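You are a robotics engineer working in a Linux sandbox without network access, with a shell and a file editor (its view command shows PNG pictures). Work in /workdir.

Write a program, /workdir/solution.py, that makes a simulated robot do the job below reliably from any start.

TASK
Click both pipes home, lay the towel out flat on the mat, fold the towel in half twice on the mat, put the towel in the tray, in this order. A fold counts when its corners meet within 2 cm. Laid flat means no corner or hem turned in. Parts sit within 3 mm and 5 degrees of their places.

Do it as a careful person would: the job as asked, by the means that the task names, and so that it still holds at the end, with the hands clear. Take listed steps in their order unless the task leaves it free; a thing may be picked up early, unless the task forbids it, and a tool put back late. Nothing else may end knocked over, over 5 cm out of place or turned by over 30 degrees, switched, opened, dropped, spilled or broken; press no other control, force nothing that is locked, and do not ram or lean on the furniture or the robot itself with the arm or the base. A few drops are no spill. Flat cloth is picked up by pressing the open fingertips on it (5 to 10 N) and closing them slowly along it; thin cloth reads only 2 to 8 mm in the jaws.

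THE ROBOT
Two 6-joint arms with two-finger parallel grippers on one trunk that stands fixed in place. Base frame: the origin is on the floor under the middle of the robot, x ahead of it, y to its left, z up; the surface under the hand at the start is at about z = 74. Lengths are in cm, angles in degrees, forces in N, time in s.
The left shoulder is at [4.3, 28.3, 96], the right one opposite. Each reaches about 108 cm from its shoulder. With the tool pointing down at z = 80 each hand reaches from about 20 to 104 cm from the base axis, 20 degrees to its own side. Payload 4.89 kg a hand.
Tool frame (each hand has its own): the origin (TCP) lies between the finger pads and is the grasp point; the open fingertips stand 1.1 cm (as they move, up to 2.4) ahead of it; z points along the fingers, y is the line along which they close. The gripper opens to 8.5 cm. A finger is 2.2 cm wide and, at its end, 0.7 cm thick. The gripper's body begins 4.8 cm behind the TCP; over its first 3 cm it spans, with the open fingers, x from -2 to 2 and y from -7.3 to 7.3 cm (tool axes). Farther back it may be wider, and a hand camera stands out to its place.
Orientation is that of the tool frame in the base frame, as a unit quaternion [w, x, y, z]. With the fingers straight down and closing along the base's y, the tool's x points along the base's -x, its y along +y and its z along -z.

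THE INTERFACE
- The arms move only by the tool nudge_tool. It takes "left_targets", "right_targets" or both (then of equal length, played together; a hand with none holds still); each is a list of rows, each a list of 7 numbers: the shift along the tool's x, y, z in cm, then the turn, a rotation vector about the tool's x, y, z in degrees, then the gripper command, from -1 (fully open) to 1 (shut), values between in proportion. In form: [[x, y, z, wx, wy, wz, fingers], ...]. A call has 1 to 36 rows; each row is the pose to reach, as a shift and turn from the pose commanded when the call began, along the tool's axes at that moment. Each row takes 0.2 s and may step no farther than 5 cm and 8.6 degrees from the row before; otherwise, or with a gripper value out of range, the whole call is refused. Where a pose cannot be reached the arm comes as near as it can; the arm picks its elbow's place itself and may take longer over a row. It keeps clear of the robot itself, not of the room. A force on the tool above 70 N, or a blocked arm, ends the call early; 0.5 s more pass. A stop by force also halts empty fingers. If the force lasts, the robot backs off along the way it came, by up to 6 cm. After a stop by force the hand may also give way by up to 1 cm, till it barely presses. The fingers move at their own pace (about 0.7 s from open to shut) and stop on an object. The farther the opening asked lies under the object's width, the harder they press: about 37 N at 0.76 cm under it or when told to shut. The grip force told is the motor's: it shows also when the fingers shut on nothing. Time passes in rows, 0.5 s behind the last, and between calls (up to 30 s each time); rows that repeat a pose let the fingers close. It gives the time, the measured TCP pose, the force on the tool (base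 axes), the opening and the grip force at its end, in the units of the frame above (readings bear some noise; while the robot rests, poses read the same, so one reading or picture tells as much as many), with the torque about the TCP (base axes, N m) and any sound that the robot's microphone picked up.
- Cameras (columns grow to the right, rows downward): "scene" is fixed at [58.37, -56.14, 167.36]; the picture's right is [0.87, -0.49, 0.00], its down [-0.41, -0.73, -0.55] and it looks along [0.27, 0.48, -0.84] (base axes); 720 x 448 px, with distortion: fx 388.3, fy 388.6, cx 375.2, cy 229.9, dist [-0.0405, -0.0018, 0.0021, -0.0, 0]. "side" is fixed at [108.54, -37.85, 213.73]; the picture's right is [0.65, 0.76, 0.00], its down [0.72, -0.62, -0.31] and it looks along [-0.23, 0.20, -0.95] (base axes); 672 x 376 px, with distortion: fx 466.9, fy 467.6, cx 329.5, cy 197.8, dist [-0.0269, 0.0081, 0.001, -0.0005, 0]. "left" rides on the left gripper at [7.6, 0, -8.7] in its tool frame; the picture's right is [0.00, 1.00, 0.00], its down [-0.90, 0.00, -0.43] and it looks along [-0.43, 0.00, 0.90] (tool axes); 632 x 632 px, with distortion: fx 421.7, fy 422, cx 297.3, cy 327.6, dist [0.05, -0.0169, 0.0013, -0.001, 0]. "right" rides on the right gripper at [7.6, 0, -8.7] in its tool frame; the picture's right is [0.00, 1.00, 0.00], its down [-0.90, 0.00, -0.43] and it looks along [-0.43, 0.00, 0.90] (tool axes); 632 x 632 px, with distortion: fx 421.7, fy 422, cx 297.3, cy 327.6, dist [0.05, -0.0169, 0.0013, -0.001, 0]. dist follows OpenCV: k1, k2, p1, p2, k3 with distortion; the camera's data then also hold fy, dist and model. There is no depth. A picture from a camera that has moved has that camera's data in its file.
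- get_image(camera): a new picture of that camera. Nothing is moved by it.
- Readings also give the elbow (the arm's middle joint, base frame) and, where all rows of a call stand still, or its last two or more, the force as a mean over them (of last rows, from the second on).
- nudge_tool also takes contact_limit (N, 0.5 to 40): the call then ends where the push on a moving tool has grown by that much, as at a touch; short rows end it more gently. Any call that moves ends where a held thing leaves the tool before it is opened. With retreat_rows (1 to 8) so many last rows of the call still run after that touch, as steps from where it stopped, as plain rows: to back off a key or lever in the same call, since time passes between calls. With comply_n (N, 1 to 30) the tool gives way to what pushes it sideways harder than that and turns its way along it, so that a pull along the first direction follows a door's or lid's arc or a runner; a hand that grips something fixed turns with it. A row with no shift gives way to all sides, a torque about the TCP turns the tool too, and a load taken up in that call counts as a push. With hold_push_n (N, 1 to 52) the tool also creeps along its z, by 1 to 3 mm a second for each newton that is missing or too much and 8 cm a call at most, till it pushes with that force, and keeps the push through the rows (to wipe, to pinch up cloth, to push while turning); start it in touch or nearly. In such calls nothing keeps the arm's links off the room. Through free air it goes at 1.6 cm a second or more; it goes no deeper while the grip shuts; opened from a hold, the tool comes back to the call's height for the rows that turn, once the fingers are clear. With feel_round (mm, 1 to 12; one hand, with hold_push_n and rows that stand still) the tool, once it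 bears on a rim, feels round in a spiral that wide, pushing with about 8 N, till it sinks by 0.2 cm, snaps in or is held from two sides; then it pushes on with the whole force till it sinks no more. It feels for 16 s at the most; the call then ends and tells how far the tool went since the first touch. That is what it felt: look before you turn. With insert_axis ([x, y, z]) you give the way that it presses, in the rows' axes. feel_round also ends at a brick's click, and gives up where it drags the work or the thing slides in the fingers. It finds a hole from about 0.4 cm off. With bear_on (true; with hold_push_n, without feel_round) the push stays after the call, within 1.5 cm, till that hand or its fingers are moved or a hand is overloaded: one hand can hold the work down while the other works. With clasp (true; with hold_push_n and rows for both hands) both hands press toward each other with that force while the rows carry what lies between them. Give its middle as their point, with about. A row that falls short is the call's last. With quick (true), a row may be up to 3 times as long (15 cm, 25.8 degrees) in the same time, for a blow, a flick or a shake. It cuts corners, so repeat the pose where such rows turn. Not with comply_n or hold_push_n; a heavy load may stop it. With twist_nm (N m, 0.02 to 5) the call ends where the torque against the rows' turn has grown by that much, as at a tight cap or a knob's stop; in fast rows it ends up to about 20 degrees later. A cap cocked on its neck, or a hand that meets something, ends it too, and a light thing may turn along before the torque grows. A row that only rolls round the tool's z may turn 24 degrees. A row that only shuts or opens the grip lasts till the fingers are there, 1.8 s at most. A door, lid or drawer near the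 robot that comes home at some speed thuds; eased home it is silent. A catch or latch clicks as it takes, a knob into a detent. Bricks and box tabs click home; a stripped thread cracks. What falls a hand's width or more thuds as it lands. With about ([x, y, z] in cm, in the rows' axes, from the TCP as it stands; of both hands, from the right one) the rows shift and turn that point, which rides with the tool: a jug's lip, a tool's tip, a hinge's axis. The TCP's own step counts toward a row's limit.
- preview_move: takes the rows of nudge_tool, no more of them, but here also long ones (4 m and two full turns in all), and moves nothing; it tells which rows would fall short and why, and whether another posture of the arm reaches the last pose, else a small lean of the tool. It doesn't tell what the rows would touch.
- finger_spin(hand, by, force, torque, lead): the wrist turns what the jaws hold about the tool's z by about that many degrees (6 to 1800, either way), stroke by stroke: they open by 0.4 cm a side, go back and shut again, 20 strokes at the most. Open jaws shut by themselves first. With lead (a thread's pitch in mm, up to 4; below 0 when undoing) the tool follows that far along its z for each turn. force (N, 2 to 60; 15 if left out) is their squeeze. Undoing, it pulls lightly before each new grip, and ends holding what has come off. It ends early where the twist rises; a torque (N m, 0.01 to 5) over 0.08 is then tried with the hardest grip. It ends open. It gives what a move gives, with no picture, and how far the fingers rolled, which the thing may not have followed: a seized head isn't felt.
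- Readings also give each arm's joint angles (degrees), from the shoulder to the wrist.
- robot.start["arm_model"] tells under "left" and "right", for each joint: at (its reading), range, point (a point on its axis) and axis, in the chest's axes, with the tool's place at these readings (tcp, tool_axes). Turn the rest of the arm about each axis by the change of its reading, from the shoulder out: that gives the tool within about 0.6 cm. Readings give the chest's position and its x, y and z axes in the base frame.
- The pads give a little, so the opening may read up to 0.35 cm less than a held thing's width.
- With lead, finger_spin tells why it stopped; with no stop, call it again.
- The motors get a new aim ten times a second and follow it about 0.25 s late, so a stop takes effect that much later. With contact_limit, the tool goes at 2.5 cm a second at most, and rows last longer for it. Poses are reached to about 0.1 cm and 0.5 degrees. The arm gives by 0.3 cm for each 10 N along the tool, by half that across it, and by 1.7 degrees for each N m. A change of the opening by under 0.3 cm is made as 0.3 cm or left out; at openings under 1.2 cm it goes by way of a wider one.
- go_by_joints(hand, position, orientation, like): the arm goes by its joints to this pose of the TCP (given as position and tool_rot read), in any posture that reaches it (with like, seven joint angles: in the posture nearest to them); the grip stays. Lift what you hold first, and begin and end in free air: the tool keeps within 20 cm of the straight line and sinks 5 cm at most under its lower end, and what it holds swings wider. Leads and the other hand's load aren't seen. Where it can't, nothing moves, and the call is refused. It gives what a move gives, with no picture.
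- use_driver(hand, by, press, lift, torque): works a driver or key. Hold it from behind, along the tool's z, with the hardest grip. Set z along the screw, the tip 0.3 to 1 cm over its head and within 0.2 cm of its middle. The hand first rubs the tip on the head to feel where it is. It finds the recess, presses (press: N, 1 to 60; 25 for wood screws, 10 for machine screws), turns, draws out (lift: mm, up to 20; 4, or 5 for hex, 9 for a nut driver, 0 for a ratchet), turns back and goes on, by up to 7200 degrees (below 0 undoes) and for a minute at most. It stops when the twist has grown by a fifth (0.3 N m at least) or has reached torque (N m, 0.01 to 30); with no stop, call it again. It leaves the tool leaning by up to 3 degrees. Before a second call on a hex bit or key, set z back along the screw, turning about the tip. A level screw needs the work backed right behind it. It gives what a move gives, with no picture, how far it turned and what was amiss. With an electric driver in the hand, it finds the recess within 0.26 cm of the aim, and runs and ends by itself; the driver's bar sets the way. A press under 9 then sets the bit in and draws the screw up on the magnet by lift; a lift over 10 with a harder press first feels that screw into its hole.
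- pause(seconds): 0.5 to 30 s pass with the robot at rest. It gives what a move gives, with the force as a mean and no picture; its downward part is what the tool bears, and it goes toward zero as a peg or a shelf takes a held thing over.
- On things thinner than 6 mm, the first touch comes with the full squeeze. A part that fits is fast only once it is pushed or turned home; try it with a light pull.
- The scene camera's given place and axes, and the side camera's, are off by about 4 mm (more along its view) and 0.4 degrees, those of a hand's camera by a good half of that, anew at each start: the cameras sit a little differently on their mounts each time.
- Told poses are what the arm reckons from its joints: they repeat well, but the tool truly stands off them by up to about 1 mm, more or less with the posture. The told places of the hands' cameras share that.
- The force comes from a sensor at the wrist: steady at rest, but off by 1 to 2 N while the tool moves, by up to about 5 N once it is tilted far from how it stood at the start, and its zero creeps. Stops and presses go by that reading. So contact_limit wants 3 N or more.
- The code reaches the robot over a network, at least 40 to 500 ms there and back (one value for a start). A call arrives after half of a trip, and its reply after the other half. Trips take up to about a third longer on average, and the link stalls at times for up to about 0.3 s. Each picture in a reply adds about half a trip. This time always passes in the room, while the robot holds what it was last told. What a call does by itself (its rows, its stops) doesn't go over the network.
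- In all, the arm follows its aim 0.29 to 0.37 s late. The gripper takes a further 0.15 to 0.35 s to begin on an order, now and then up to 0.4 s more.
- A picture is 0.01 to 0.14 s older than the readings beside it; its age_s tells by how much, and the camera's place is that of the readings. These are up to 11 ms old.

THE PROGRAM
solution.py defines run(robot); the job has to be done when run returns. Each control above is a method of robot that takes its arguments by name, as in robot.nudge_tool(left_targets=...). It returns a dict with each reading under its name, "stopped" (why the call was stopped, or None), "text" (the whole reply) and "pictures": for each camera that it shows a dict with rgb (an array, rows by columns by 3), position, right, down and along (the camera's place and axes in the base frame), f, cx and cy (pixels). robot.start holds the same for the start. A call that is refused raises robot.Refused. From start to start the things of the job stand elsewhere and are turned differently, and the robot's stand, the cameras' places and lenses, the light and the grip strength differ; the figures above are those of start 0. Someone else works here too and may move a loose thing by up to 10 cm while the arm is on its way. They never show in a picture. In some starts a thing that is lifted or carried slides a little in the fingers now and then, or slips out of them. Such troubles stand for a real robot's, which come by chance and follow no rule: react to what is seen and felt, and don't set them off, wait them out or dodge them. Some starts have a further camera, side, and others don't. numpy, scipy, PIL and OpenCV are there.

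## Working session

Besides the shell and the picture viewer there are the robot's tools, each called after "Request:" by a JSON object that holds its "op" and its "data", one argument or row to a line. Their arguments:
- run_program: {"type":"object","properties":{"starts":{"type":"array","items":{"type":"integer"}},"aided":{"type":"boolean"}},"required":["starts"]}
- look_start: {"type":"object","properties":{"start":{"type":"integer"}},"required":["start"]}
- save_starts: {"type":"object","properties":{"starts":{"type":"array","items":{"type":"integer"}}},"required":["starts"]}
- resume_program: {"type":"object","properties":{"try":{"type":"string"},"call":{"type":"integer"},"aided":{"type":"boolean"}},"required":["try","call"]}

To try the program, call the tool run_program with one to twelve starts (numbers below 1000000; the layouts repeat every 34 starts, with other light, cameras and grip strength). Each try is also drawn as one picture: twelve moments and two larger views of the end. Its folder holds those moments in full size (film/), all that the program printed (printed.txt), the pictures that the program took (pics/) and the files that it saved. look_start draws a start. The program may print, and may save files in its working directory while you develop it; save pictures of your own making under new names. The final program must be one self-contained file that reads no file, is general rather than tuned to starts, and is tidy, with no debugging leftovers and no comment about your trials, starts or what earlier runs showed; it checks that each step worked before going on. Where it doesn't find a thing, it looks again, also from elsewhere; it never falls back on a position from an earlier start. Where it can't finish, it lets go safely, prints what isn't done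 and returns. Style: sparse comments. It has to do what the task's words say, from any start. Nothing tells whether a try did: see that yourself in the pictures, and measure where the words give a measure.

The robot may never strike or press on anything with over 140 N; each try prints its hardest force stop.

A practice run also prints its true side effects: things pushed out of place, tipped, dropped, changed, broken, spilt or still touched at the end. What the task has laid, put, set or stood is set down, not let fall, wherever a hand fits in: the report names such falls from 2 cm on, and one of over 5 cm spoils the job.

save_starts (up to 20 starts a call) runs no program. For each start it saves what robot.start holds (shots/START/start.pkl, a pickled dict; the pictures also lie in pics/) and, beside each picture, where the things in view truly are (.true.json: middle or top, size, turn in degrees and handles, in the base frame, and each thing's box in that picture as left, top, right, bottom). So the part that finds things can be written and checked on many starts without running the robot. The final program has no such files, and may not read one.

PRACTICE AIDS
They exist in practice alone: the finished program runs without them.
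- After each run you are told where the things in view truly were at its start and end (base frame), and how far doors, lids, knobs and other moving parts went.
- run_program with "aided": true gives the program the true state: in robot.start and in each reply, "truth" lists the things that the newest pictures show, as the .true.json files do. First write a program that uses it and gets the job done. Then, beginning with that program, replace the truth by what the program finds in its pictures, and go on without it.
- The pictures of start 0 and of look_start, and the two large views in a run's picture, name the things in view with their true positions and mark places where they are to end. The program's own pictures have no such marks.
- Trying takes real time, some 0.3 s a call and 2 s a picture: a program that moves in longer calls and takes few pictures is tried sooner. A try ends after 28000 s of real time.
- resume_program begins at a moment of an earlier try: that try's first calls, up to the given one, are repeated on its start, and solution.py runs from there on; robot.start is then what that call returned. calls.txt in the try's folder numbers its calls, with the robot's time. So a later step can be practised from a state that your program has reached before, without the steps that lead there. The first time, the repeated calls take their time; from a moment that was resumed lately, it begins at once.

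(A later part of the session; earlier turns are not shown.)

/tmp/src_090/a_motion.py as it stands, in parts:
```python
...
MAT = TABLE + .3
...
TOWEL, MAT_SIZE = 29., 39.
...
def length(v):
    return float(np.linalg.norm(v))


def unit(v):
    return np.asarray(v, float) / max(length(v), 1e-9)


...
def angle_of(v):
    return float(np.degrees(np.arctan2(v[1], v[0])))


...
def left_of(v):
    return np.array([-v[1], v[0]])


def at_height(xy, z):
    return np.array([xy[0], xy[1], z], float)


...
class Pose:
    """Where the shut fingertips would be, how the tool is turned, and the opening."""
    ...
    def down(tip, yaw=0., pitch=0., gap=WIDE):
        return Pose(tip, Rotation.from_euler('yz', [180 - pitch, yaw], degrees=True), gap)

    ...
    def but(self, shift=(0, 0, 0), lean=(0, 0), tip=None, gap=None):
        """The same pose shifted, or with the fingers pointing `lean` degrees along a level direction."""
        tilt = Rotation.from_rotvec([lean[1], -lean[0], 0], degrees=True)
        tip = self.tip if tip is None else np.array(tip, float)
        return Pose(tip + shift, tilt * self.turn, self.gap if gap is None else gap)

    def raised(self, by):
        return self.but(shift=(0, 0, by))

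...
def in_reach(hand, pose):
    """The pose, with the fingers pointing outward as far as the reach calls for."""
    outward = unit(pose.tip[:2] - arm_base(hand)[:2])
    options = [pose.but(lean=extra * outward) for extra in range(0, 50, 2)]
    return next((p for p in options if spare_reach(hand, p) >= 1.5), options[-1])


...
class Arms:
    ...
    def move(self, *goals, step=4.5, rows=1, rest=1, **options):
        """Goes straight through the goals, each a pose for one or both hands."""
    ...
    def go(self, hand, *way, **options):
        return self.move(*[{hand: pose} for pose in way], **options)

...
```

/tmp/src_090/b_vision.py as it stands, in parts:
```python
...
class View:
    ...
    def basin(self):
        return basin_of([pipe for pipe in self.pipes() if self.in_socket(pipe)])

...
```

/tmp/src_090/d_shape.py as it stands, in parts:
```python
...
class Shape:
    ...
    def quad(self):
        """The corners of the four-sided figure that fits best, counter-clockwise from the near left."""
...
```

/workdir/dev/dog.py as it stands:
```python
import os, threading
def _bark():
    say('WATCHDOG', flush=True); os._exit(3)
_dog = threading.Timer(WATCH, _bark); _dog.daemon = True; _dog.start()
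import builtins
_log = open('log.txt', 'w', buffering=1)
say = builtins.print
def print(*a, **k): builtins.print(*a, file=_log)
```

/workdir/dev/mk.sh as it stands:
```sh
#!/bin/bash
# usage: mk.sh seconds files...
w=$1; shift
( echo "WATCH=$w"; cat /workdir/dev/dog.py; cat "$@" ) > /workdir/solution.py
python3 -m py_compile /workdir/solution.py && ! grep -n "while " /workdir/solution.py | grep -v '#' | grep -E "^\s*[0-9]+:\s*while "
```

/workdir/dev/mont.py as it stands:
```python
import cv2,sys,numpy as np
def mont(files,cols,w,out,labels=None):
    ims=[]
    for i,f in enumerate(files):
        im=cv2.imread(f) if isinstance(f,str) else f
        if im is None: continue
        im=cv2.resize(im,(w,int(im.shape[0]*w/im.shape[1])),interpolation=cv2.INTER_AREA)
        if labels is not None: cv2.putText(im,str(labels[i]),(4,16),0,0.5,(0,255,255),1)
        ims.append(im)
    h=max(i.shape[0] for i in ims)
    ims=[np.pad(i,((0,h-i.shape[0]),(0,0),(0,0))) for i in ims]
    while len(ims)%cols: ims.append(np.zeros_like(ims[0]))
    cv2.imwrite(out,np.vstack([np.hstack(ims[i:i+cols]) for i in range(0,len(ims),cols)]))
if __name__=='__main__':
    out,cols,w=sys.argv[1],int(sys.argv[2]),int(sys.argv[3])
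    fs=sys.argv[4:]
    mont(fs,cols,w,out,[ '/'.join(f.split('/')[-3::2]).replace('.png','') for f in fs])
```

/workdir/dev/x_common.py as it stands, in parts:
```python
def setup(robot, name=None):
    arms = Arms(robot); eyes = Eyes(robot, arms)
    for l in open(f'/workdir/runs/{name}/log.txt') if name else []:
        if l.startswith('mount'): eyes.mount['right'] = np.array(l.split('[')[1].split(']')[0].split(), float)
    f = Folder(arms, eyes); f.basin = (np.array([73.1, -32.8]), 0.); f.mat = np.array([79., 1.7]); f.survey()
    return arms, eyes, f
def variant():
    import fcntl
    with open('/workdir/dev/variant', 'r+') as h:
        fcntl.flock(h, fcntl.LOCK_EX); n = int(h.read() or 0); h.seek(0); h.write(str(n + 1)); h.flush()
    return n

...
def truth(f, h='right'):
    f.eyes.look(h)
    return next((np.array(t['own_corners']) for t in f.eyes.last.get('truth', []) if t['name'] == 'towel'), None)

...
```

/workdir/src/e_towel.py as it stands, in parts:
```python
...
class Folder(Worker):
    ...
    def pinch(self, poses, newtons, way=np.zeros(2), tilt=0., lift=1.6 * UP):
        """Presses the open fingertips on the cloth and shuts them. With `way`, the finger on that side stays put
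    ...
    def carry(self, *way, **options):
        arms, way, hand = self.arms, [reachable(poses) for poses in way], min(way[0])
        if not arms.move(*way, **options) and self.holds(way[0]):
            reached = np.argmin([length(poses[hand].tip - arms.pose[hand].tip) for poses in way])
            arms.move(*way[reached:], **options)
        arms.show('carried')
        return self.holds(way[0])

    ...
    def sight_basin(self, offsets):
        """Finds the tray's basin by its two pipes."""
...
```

View /workdir/runs/091_start156/film.png

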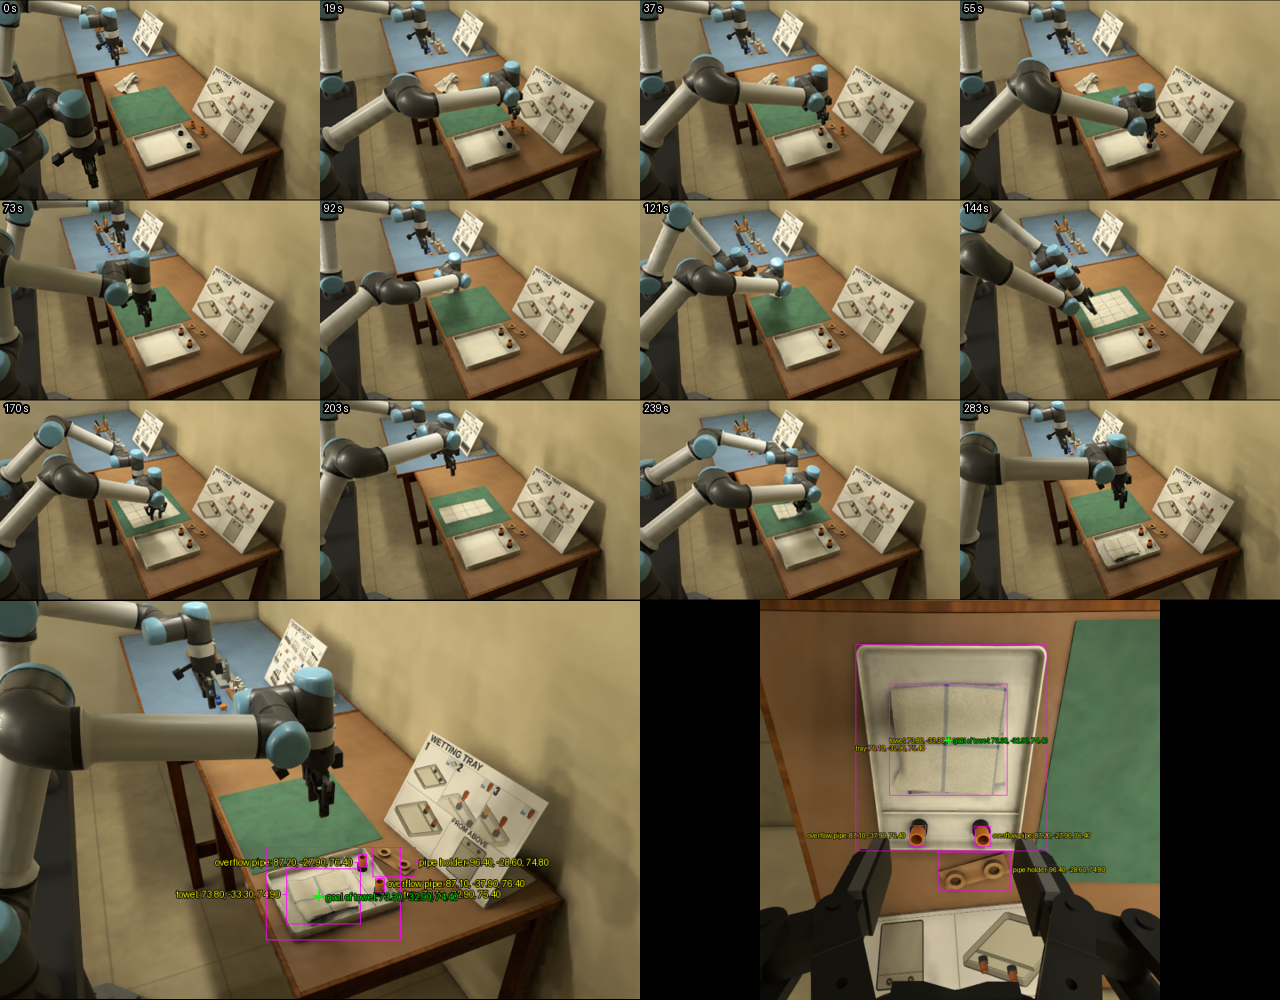

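```bash
cd /workdir; cat dev/pk.py; ls runs/091_start155/pics/*.png | sed 's/.*\///' | tr '\n' ' '; python3 - <<'EOF'
from PIL import Image, ImageDraw
import glob
fs=[f for f in sorted(glob.glob('/workdir/runs/091_start155/pics/*.png')) if int(f.split('/')[-1][:3])>=59][:24]
W=260
im=Image.new('RGB',(6*W,4*W))
for i,f in enumerate(fs):
    t=Image.open(f).convert('RGB').resize((W,W)); ImageDraw.Draw(t).text((3,3),f.split('/')[-1],fill=(255,255,0)); im.paste(t,(i%6*W,i//6*W))
im.save('/workdir/dev/m.png')
EOF
```

```text
"""pk.py run cols width idx,idx,... [starts]: pictures counted from the end of each try"""
import sys,glob,subprocess
fs=[]
for d in sorted(glob.glob(f'/workdir/runs/{sys.argv[1]}_start*')):
    if len(sys.argv)>5 and d.split('start')[-1] not in sys.argv[5:]: continue
    p=sorted(glob.glob(d+'/pics/*.png'))
    fs+=[p[int(i)] for i in sys.argv[4].split(',')]
subprocess.run(['python3','/workdir/dev/mont.py','/workdir/dev/m.png',sys.argv[2],sys.argv[3],*fs])
000_left.png 000_right.png 000_scene.png 000_side.png 005_right.png 007_right.png 010_right.png 012_right.png 015_right.png 017_right.png 019_right.png 022_right.png 028_right.png 038_right.png 041_right.png 047_right.png 059_right.png 061_left.png 064_left.png 068_right.png 076_left.png 087_left.png 107_right.png 117_right.png 128_right.png 131_right.png 139_left.png 161_right.png 164_right.png 172_left.png 178_right.png 182_left.png 184_right.png 201_right.png 229_right.png 254_right.png 270_right.png 272_left.png 290_right.png 317_right.png 334_right.png 351_right.png 378_right.png 395_right.png 418_right.png 420_left.png 436_right.png 439_left.png 446_right.png 466_right.png 469_right.png 477_left.png 484_left.png 504_right.png 507_left.png 514_right.png 534_right.png 537_right.png 544_left.png 554_left.png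 573_right.png 590_right.png 605_right.png 608_left.png 611_left.png 618_right.png 638_right.png 641_left.png 648_right.png 
```

View /workdir/dev/m.png

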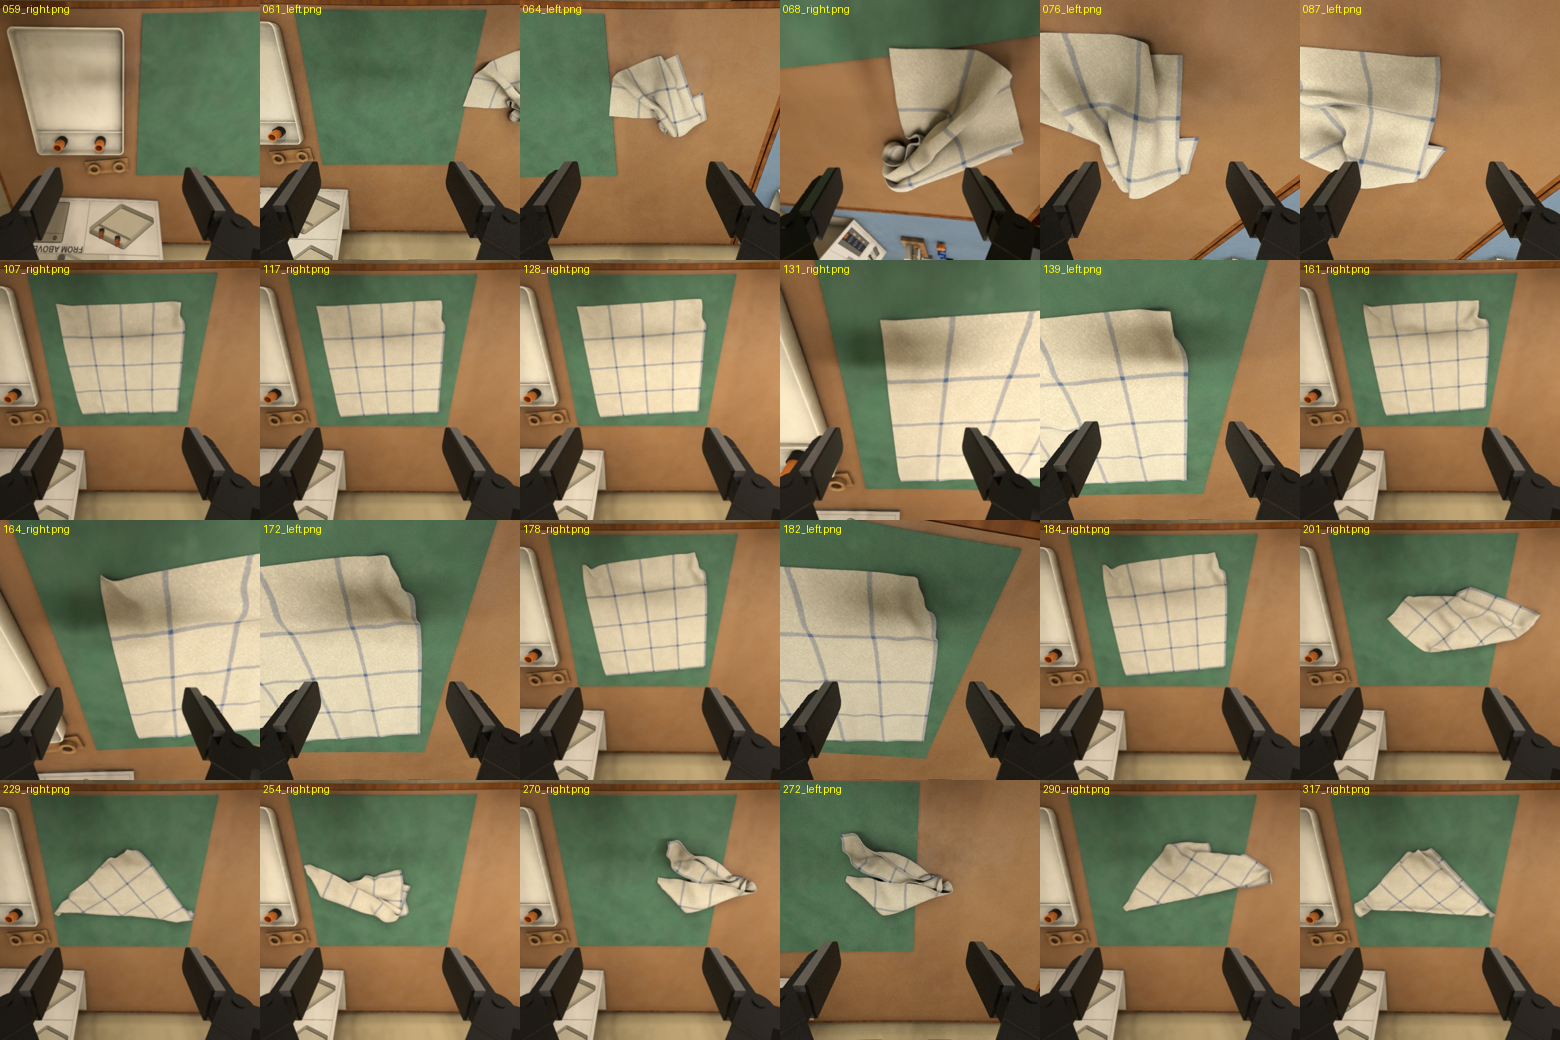

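```bash
cd /workdir; python3 - <<'EOF'
from PIL import Image
d='/workdir/runs/091_start155/pics/'
im=Image.new('RGB',(1500,1000))
for i,(f,b) in enumerate([('107_right',(330,70,490,230)),('128_right',(330,70,490,230)),('139_left',(200,80,450,330)),('161_right',(330,70,490,230)),('172_left',(200,50,450,300)),('164_right',(180,80,430,330))]):
    im.paste(Image.open(d+f+'.png').convert('RGB').crop(b).resize((500,500),Image.LANCZOS),(i%3*500,i//3*500))
im.save('/workdir/dev/m.png')
EOF
cat dev/at.py; cat dev/off.py
```

```text
"""at.py run start: calls at which the towel was measured"""
import sys,re
d=f'/workdir/runs/{sys.argv[1]}_start{sys.argv[2]}'
calls=[l.split() for l in open(d+'/calls.txt') if l[0].isdigit()]
t=0
for l in open(d+'/log.txt'):
    m=re.search(r'TRUTH ([\d.]+)',l)
    if m: t=float(m.group(1))
    if l.startswith('measure'):
        c=[c for c in calls if float(c[1])<=t+.01][-1]; print(sys.argv[2],'call',c[0],'area',l.split('area')[1].strip(),end='; ')
print()
import sys,json,glob,re; sys.path.insert(0,'/workdir/dev')
import geo
for f in sorted(glob.glob('/workdir/src/[a-y]_*.py')): exec(open(f).read())
np.set_printoptions(precision=2,suppress=True,linewidth=200)
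CAM=np.array([[0,-.9026,-.4305],[1,0,0],[0,-.4305,.9026]])
def view(path,colour=None,gap=8.5,mount=np.zeros(6)):
    p=geo.load(path)
    A=np.array([p['right'],p['down'],p['along']]).T
    R=Rotation.from_matrix(A@CAM.T); tcp=p['position']-R.apply([7.6,0,-8.7])
    colour=colour or mat_colour(p['rgb'])
    if colour is None: return None
    v=View(p,Pose(tcp+R.apply([0,0,TIP]),R,gap),colour,mount); v.rgb=p['rgb']; v.colour=colour
    return v
def paint(v):
    im=np.zeros_like(v.rgb)
    for n,c in dict(mat=(0,120,0),white=(230,230,230),blue=(255,80,0),table=(40,80,130),orange=(0,140,255)).items(): im[v.shows[n]]=c
    d=v.black(); im[d]=im[d]//4+np.array([60,0,60],np.uint8)
    im[v.hidden]=im[v.hidden]//2+np.array([0,0,90],np.uint8)
    return im
```

View /workdir/dev/m.png

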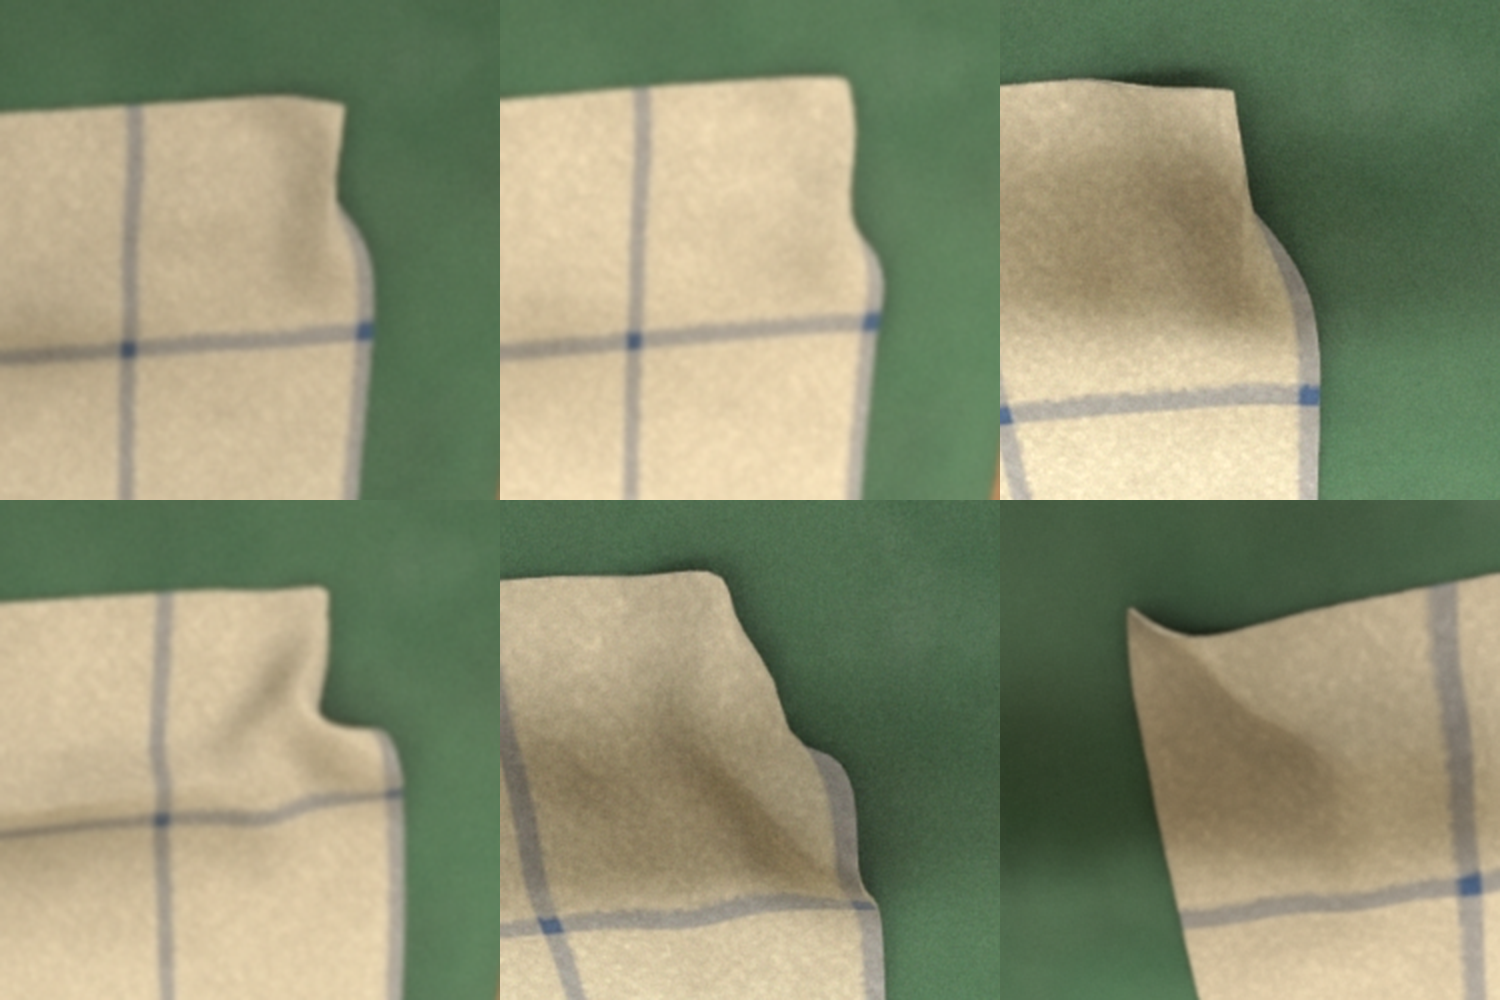

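```bash
cd /workdir; python3 - <<'EOF'
from PIL import Image, ImageDraw
import glob
S=['156','147','148','149','157']
W=300
im=Image.new('RGB',(5*W,len(S)*W))
for r,s in enumerate(S):
    p=sorted(glob.glob(f'/workdir/runs/091_start{s}/pics/*.png'))
    for c,(i,b) in enumerate([(-6,(100,100,530,530)),(-5,(150,100,450,400)),(-3,(50,50,550,550)),(-2,(0,0,632,632)),(-1,(130,60,450,380))]):
        t=Image.open(p[i]).convert('RGB').crop(b).resize((W,W),Image.LANCZOS); ImageDraw.Draw(t).text((3,3),s+' '+p[i].split('/')[-1],fill=(255,255,0)); im.paste(t,(c*W,r*W))
im.save('/workdir/dev/m.png')
EOF
cat dev/s2.py
```

```text
import sys,glob,re,ast,numpy as np
np.set_printoptions(precision=1,suppress=True,floatmode='fixed')
for d in sorted(glob.glob(f'/workdir/runs/{sys.argv[1]}_start*')):
    out=[]; C=None; on=False; tip=None
    for l in open(d+'/log.txt'):
        m=re.search(r"towel \((\[\[.*?\]\])",l)
        if m:
            C=np.array(ast.literal_eval(m.group(1)))
            if tip: out.append(f'grip {C[2]-C[1]}'); tip=None
        if on and l.startswith('pinched'): tip=True
        if l.startswith('measure') and C is not None:
            a=float(l.split('area')[1]); q=np.array(ast.literal_eval(l[8:l.index(' sides')]))
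            if 320<a<500: on=True; t=f'pre {(C[2]-C[1])[:2]}' if a>400 else f'droop {74-C[1,2]:.1f}/{74-C[2,2]:.1f}'
            elif a<=320 and on:
                D=max(np.linalg.norm(a-b) for a in C for b in C); t=f'SQ {D:.1f} L {C[3,0]-q[1,0]:.1f} '+' '.join(str(v) for v in (C-C[3])[:3])+' st'+re.search(r'strays (\[.*?\])',l).group(1)
            else: continue
            if not out or out[-1]!=t: out.append(t)
        if on and l.startswith('pinched'): out.append('w'+'/'.join(re.findall(r' w([\d.]+)',l)))
        if l.startswith('left behind') and float(l.split()[2])>0: out.append('LB'+l.split()[2])
        if l.startswith('# excess'): out.append('e'+l.split()[2]+'@'+l.split()[6])
        if 'NOT ARR' in l: out.append(l.strip()[:80])
        if l.startswith(('# V','# top','# lay out 1','# lay out 2')): out.append(l.strip()[2:40])
    print(d[-3:],*out)
```

View /workdir/dev/m.png

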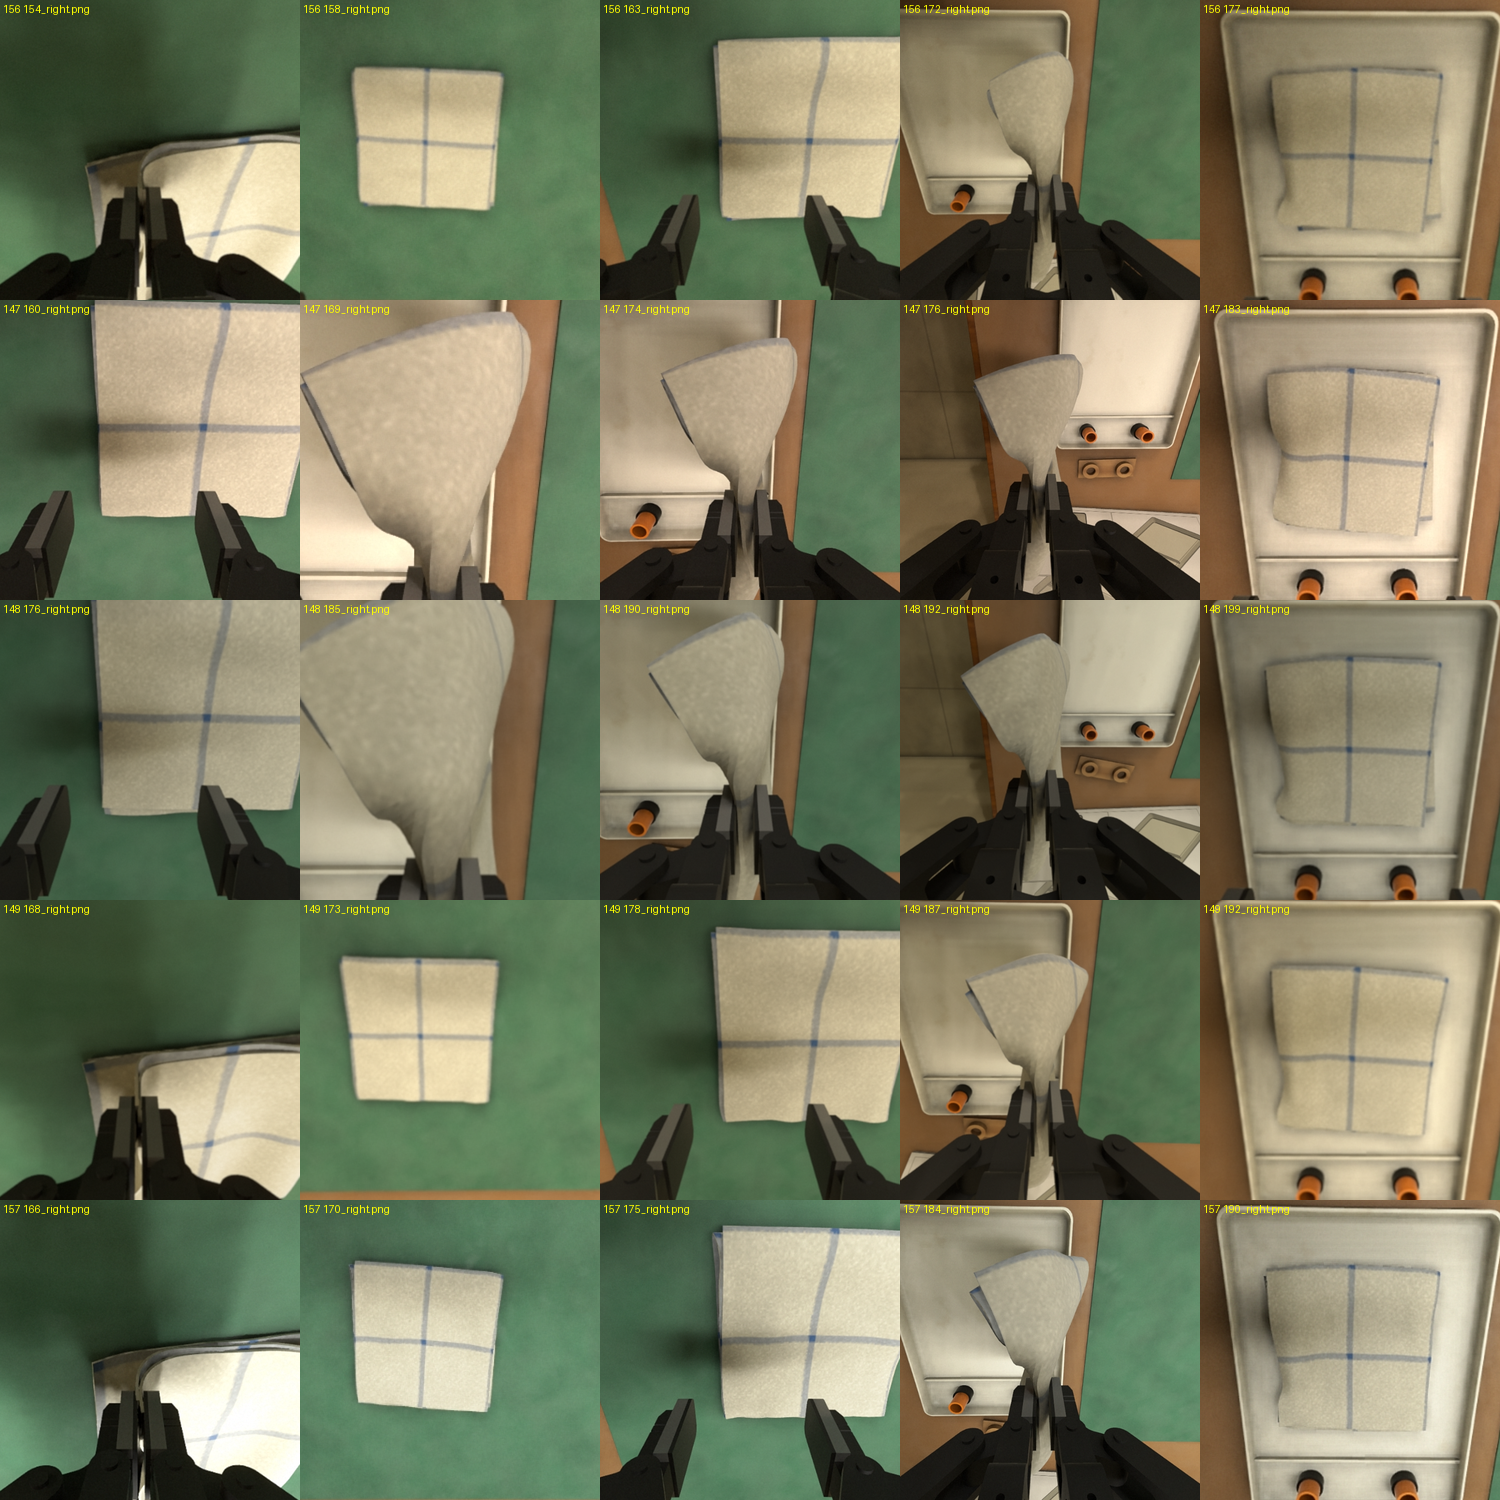

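```bash
cd /workdir; for s in 156 147 157; do grep get_image runs/091_start$s/calls.txt | tail -8 | tr '\n' ';'; echo; done
cat > dev/x8.py <<'EOF'
def stow_v(self, quad, fwd=1., course=None, hang=0., depth=4.8, gap=5.5, end=None, top=8):
    arms, over = self.arms, self.over_basin
    ahead = unit(quad[2] - quad[1])
    way, leg = left_of(ahead), TOWEL / 2 - depth + .5
    grip = Pose.down(at_height(quad[1:3].mean(0) + fwd * ahead + (depth - gap / 2) * way, MAT + .1), angle_of(ahead), 0, gap).but(lean=4 * way)
    arms.go('right', in_reach('right', grip.raised(14)), in_reach('right', grip.raised(8)))
    self.basin = (self.basin[0] + (fwd - 1, 0), 0.)
    self.pinch({'right': grip}, 12, way, 4, at_height(2 * way, 4))
    self.carry({'right': arms.pose['right'].but(shift=at_height(5 * way, 15), lean=hang * way)}, step=2.2, rest=0)
    self.carry(over(top, 19, hang), over(top, leg + 7, hang), step=2.5, rest=3); rel(self, 'hang')
    course = course or ((8, leg + .5, 5), (4.5, leg - 1, 15), (1, .62 * leg, 20), (-2.4, 3, 15), (-3.3, 1.8, 10))
    self.carry(*[over(*c) for c in course], step=1.5); rel(self, 'down')
    a, r, l = course[-1]
    arms.move(over(a, r, l, 6), rest=3)
    arms.move(over(a - .5, 5, l, 6), over(a - .5, 10, 5, 6), step=1.5, rest=0)
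    self.sight_basin(self.EMPTY_HANDED); rel(self, 'end')
def rel(f, tag):
    C = truth(f)
    if C is not None: say(tag, 'D', round(max(length(a - b) for a in C for b in C), 1), 'c3', C[3].tolist(), (C[:3] - C[3]).round(1).tolist())
leg = 10.2
VARIANTS = [
  dict(),
  dict(hang=-35, top=10, course=((10, leg + .5, -35), (6.5, leg - 1, -30), (2, .62 * leg, -15), (-2.2, 3, 0), (-3.3, 1.8, 5))),
  dict(fwd=3.),
  dict(fwd=3., hang=-35, top=10, course=((10, leg + .5, -35), (6.5, leg - 1, -30), (2, .62 * leg, -15), (-2.2, 3, 0), (-3.3, 1.8, 5))),
]
def run(robot):
    v = variant() % len(VARIANTS)
    arms, eyes, f = setup(robot); say('V', v); rel(f, 'start')
    stow_v(f, f.shape.quad(), **VARIANTS[v])
EOF
echo 0 > dev/variant; dev/mk.sh 600 src/[a-y]_*.py dev/hook.py dev/x_common.py dev/x8.py
```

```text
115 218.4 s get_image;121 235.4 s get_image;123 238.8 s get_image;127 247.0 s get_image;129 250.9 s get_image;131 254.5 s get_image;139 271.6 s get_image;144 283.1 s get_image;
126 244.9 s get_image;128 249.1 s get_image;130 252.8 s get_image;138 270.6 s get_image;140 274.3 s get_image;142 278.7 s get_image;144 282.2 s get_image;150 298.0 s get_image;
127 258.0 s get_image;133 275.5 s get_image;135 279.2 s get_image;139 287.8 s get_image;141 292.0 s get_image;143 296.0 s get_image;151 314.2 s get_image;156 326.3 s get_image;
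```

Request:
{"op": "resume_program", "data": {
  "try": "091_start156",
  "call": 127,
  "aided": true
}}

```text
start 156: the program ran to its end; ended at 281 s after 19 calls; force stops 0; side effects: none; picture: runs/092_start156/film.png
truly, at the start (base frame, cm): overflow pipe middle [95.2, -25.3, 76.6], turned -160.0 degrees; overflow pipe middle [97.6, -31.9, 76.6], turned -160.0 degrees; towel middle [77.6, 34.7, 75.7], its own corners [[74.4, 43.0, 74.1], [81.9, 38.4, 74.1], [79.9, 20.9, 74.5], [66.4, 36.3, 74.2]], 32% lying open; mat top [79.0, 1.7, 74.3], turned -90.0 degrees; wet tray top [73.1, -32.8, 74.4], turned -90.0 degrees
truly, at the end (base frame, cm): overflow pipe middle [87.2, -27.9, 76.4], turned -160.0 degrees; overflow pipe middle [87.1, -37.9, 76.4], turned -160.0 degrees; towel middle [73.6, -33.1, 74.9], its own corners [[81.1, -39.1, 74.6], [80.1, -40.3, 74.5], [79.8, -40.3, 74.7], [80.8, -39.0, 74.5]], 26% lying open; mat top [79.0, 1.7, 74.3], turned -90.0 degrees; wet tray top [73.3, -32.9, 74.4], turned -90.0 degrees; tray middle [76.1, -32.9, 75.4], turned -90.0 degrees; pipe holder middle [96.4, -28.6, 74.8], turned -70.0 degrees
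V 0
start D 1.0 c3 [84.9, -8.0, 74.4] [[0.2, -0.3, 0.4], [-0.3, -0.6, 0.4], [-0.6, -0.5, 0.6]]
hang D 2.0 c3 [80.1, -26.8, 92.6] [[0.7, 0.3, 0.2], [-0.4, 0.4, 1.3], [-0.6, 0.4, 1.7]]
down D 2.6 c3 [80.2, -38.3, 76.3] [[0.5, 0.1, 0.7], [-0.6, 0.2, 2.1], [-0.8, 0.2, 2.5]]
end D 1.8 c3 [80.8, -39.0, 74.5] [[0.3, -0.1, 0.1], [-0.7, -1.3, 0.0], [-1.0, -1.3, 0.2]]
```

Request:
{"op": "resume_program", "data": {
  "try": "091_start156",
  "call": 127,
  "aided": true
}}

```text
start 156: the program ran to its end; ended at 281 s after 19 calls; force stops 0; side effects: none; picture: runs/093_start156/film.png
truly, at the start (base frame, cm): overflow pipe middle [95.2, -25.3, 76.6], turned -160.0 degrees; overflow pipe middle [97.6, -31.9, 76.6], turned -160.0 degrees; towel middle [77.6, 34.7, 75.7], its own corners [[74.4, 43.0, 74.1], [81.9, 38.4, 74.1], [79.9, 20.9, 74.5], [66.4, 36.3, 74.2]], 32% lying open; mat top [79.0, 1.7, 74.3], turned -90.0 degrees; wet tray top [73.1, -32.8, 74.4], turned -90.0 degrees
truly, at the end (base frame, cm): overflow pipe middle [87.2, -27.9, 76.4], turned -160.0 degrees; overflow pipe middle [87.1, -37.9, 76.4], turned -160.0 degrees; towel middle [73.8, -32.6, 75.0], its own corners [[80.9, -39.2, 74.5], [79.0, -40.1, 74.5], [79.2, -40.4, 75.2], [80.5, -39.3, 74.5]], 26% lying open; mat top [79.0, 1.7, 74.3], turned -90.0 degrees; wet tray top [73.3, -32.9, 74.4], turned -90.0 degrees; tray middle [76.1, -32.9, 75.4], turned -90.0 degrees; pipe holder middle [96.4, -28.6, 74.8], turned -70.0 degrees
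V 1
start D 1.0 c3 [84.9, -8.0, 74.4] [[0.2, -0.3, 0.4], [-0.3, -0.6, 0.4], [-0.6, -0.5, 0.6]]
hang D 2.6 c3 [80.6, -24.4, 91.8] [[0.5, 1.4, 0.3], [-0.4, 1.9, 1.3], [-0.7, 2.0, 1.5]]
down D 3.2 c3 [79.9, -38.8, 75.4] [[0.6, 0.3, 1.2], [-0.1, 1.0, 2.8], [-0.3, 1.0, 3.0]]
end D 2.2 c3 [80.5, -39.3, 74.5] [[0.4, 0.1, 0.0], [-1.5, -0.8, 0.0], [-1.3, -1.1, 0.7]]
```

Request:
{"op": "resume_program", "data": {
  "try": "091_start156",
  "call": 127,
  "aided": true
}}

```text
start 156: the program ran to its end; ended at 281 s after 19 calls; force stops 0; side effects: none; picture: runs/094_start156/film.png
truly, at the start (base frame, cm): overflow pipe middle [95.2, -25.3, 76.6], turned -160.0 degrees; overflow pipe middle [97.6, -31.9, 76.6], turned -160.0 degrees; towel middle [77.6, 34.7, 75.7], its own corners [[74.4, 43.0, 74.1], [81.9, 38.4, 74.1], [79.9, 20.9, 74.5], [66.4, 36.3, 74.2]], 32% lying open; mat top [79.0, 1.7, 74.3], turned -90.0 degrees; wet tray top [73.1, -32.8, 74.4], turned -90.0 degrees
truly, at the end (base frame, cm): overflow pipe middle [87.2, -27.9, 76.4], turned -160.0 degrees; overflow pipe middle [87.1, -37.9, 76.4], turned -160.0 degrees; towel middle [74.0, -33.2, 74.8], its own corners [[80.9, -40.0, 74.8], [80.4, -40.2, 74.9], [79.8, -40.4, 75.7], [80.7, -39.8, 74.5]], 26% lying open; mat top [79.0, 1.7, 74.3], turned -90.0 degrees; wet tray top [73.3, -32.9, 74.4], turned -90.0 degrees; tray middle [76.1, -32.9, 75.4], turned -90.0 degrees; pipe holder middle [96.4, -28.6, 74.8], turned -70.0 degrees; leaflet middle [114.8, -30.7, 87.3], turned -82.0 degrees
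V 2
start D 1.0 c3 [84.9, -8.0, 74.4] [[0.2, -0.3, 0.4], [-0.3, -0.6, 0.4], [-0.6, -0.5, 0.6]]
hang D 1.9 c3 [80.1, -25.2, 91.8] [[0.5, -0.5, 1.1], [0.1, 0.2, 1.7], [-0.3, -0.1, 1.9]]
down D 2.0 c3 [80.2, -36.5, 76.3] [[0.5, -0.8, 1.0], [0.0, -0.2, 1.8], [-0.3, -0.4, 1.9]]
end D 1.6 c3 [80.7, -39.8, 74.5] [[0.2, -0.2, 0.3], [-0.3, -0.4, 0.4], [-0.9, -0.6, 1.2]]
```

Request:
{"op": "resume_program", "data": {
  "try": "091_start156",
  "call": 127,
  "aided": true
}}

```text
start 156: the program ran to its end; ended at 281 s after 19 calls; force stops 0; side effects: none; picture: runs/095_start156/film.png
truly, at the start (base frame, cm): overflow pipe middle [95.2, -25.3, 76.6], turned -160.0 degrees; overflow pipe middle [97.6, -31.9, 76.6], turned -160.0 degrees; towel middle [77.6, 34.7, 75.7], its own corners [[74.4, 43.0, 74.1], [81.9, 38.4, 74.1], [79.9, 20.9, 74.5], [66.4, 36.3, 74.2]], 32% lying open; mat top [79.0, 1.7, 74.3], turned -90.0 degrees; wet tray top [73.1, -32.8, 74.4], turned -90.0 degrees
truly, at the end (base frame, cm): overflow pipe middle [87.2, -27.9, 76.4], turned -160.0 degrees; overflow pipe middle [87.1, -37.9, 76.4], turned -160.0 degrees; towel middle [74.3, -32.7, 74.9], its own corners [[80.6, -40.0, 74.9], [79.9, -40.6, 74.8], [79.3, -40.7, 75.1], [80.4, -39.9, 74.5]], 26% lying open; mat top [79.0, 1.7, 74.3], turned -90.0 degrees; wet tray top [73.3, -32.9, 74.4], turned -90.0 degrees; tray middle [76.1, -32.9, 75.4], turned -90.0 degrees; pipe holder middle [96.4, -28.6, 74.8], turned -70.0 degrees; leaflet middle [114.8, -30.7, 87.3], turned -82.0 degrees
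V 3
start D 1.0 c3 [84.9, -8.0, 74.4] [[0.2, -0.3, 0.4], [-0.3, -0.6, 0.4], [-0.6, -0.5, 0.6]]
hang D 2.2 c3 [80.4, -23.2, 91.7] [[0.6, 0.2, 0.9], [-0.1, 1.3, 1.4], [-0.4, 1.3, 1.7]]
down D 2.3 c3 [80.4, -36.8, 76.0] [[0.5, -0.4, 0.9], [-0.1, 0.3, 2.0], [-0.5, 0.1, 2.2]]
end D 1.5 c3 [80.4, -39.9, 74.5] [[0.2, -0.1, 0.4], [-0.5, -0.7, 0.3], [-1.1, -0.8, 0.6]]
```

```bash
cd /workdir; python3 dev/s2.py 085 | sed 's/.*e\(-\?[0-9.]*@[0-9.]*\) SQ/e\1 SQ/' | cut -c1-220; python3 - <<'EOF'
from PIL import Image, ImageDraw
import glob
W=400
im=Image.new('RGB',(4*W,W))
for c,r in enumerate(['092','093','094','095']):
    p=sorted(glob.glob(f'/workdir/runs/{r}_start156/pics/*.png'))
    im.paste(Image.open(p[-1]).convert('RGB').crop((130,60,450,380)).resize((W,W),Image.LANCZOS),(c*W,0))
im.save('/workdir/dev/m.png')
EOF
```

```text
e-0.0@11.4 SQ 0.8 L 14.3 [ 0.1 -0.3  0.4] [-0.1 -0.2  0.5] [-0.3 -0.2  0.7] st[0.4 0.2] top [-0.3 -0.2] -2 1.0 w0.77 grip [-0.4  0.1  0.7]
e0.05@11.4 SQ 0.9 L 14.3 [ 0.2 -0.2  0.5] [-0.3 -0.3  0.6] [-0.3 -0.4  0.7] st[0.4 0.2] top [-0.2 -0.4] 0 1.0 w0.85 grip [-0.2 -0.1  0.1]
e-0.75@11.4 SQ 1.6 L 14.8 [-0.1 -0.4  0.6] [-1.2 -0.4  0.5] [-1.4 -0.4  0.7] st[0.3 0.2] top [-0.8 -0.3] -2 1.0 w0.84 grip [-0.1  0.0  0.3]
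e0.0@11.4 SQ 1.1 L 14.7 [ 0.2 -0.4  0.4] [ 0.0 -0.3  0.6] [-0.7 -0.6  0.6] st[0.5 0.2] top [-0.5 -0.2] 0 1.0 w0.74 grip [-0.6 -0.1  0.0]
e-0.5@11.4 SQ 1.2 L 14.8 [-0.1 -0.4  0.6] [-0.9 -0.5  0.5] [-0.8 -0.7  0.6] st[0.4 0.2] top [-0.4 -0.2] -2 1.0 w0.71 grip [-0.2 -0.2  0.4]
e-0.5@11.4 SQ 1.3 L 14.7 [ 0.1 -0.3  0.4] [-0.9 -0.7  0.3] [-1.0 -0.7  0.5] st[0.4 0.2] top [-0.5 -0.2] 0 1.0 w0.72 grip [0.0 0.2 0.3]
e-0.35@11.4 SQ 0.8 L 14.6 [-0.1 -0.2  0.3] [-0.7  0.0  0.4] [-0.5 -0.1  0.5] st[0.2 0.1] top [-0.5 -0.1] -2 1.0 w0.88 grip [ 0.0 -0.2  0.1]
119 lay out 1 pairs 1 area 820 lay out 2 pairs 3 area 749 NOT ARRIVED 262.3 None {'left': [-27.3, 28.4, 13.9]} NOT ARRIVED 267.3 None {'right': [0.0, -1.6, -3.8]}
e-0.7@11.4 SQ 1.4 L 14.8 [-0.1 -0.2  0.3] [-0.9  0.1  0.3] [-1.3  0.0  0.4] st[0.4 0.2] top [-0.8 -0.4] -4 1.0 w0.89 grip [-0.3 -0.1  0.3]
e-0.73@11.4 SQ 1.2 L 14.8 [-0.1 -0.4  0.4] [-0.8 -0.5  0.3] [-1.0 -0.4  0.5] st[0.4 0.2] top [-0.5 -0.1] -4 1.0 w0.71 grip [-0.3  0.1  0.4]
e-0.5@11.4 SQ 0.9 L 14.6 [ 0.2 -0.2  0.5] [-0.7 -0.4  0.4] [-0.5 -0.4  0.5] st[0.3 0.2] top [-0.5 -0.2] -4 1.0 w0.72 grip [0.2 0.0 0.3]
e-0.5@11.4 SQ 0.9 L 14.5 [ 0.1 -0.2  0.3] [-0.8 -0.3  0.3] [-0.8 -0.3  0.4] st[0.4 0.2] top [-0.5 -0.1] 4 1.0 w0.76 grip [-0.1  0.0  0.2]
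```

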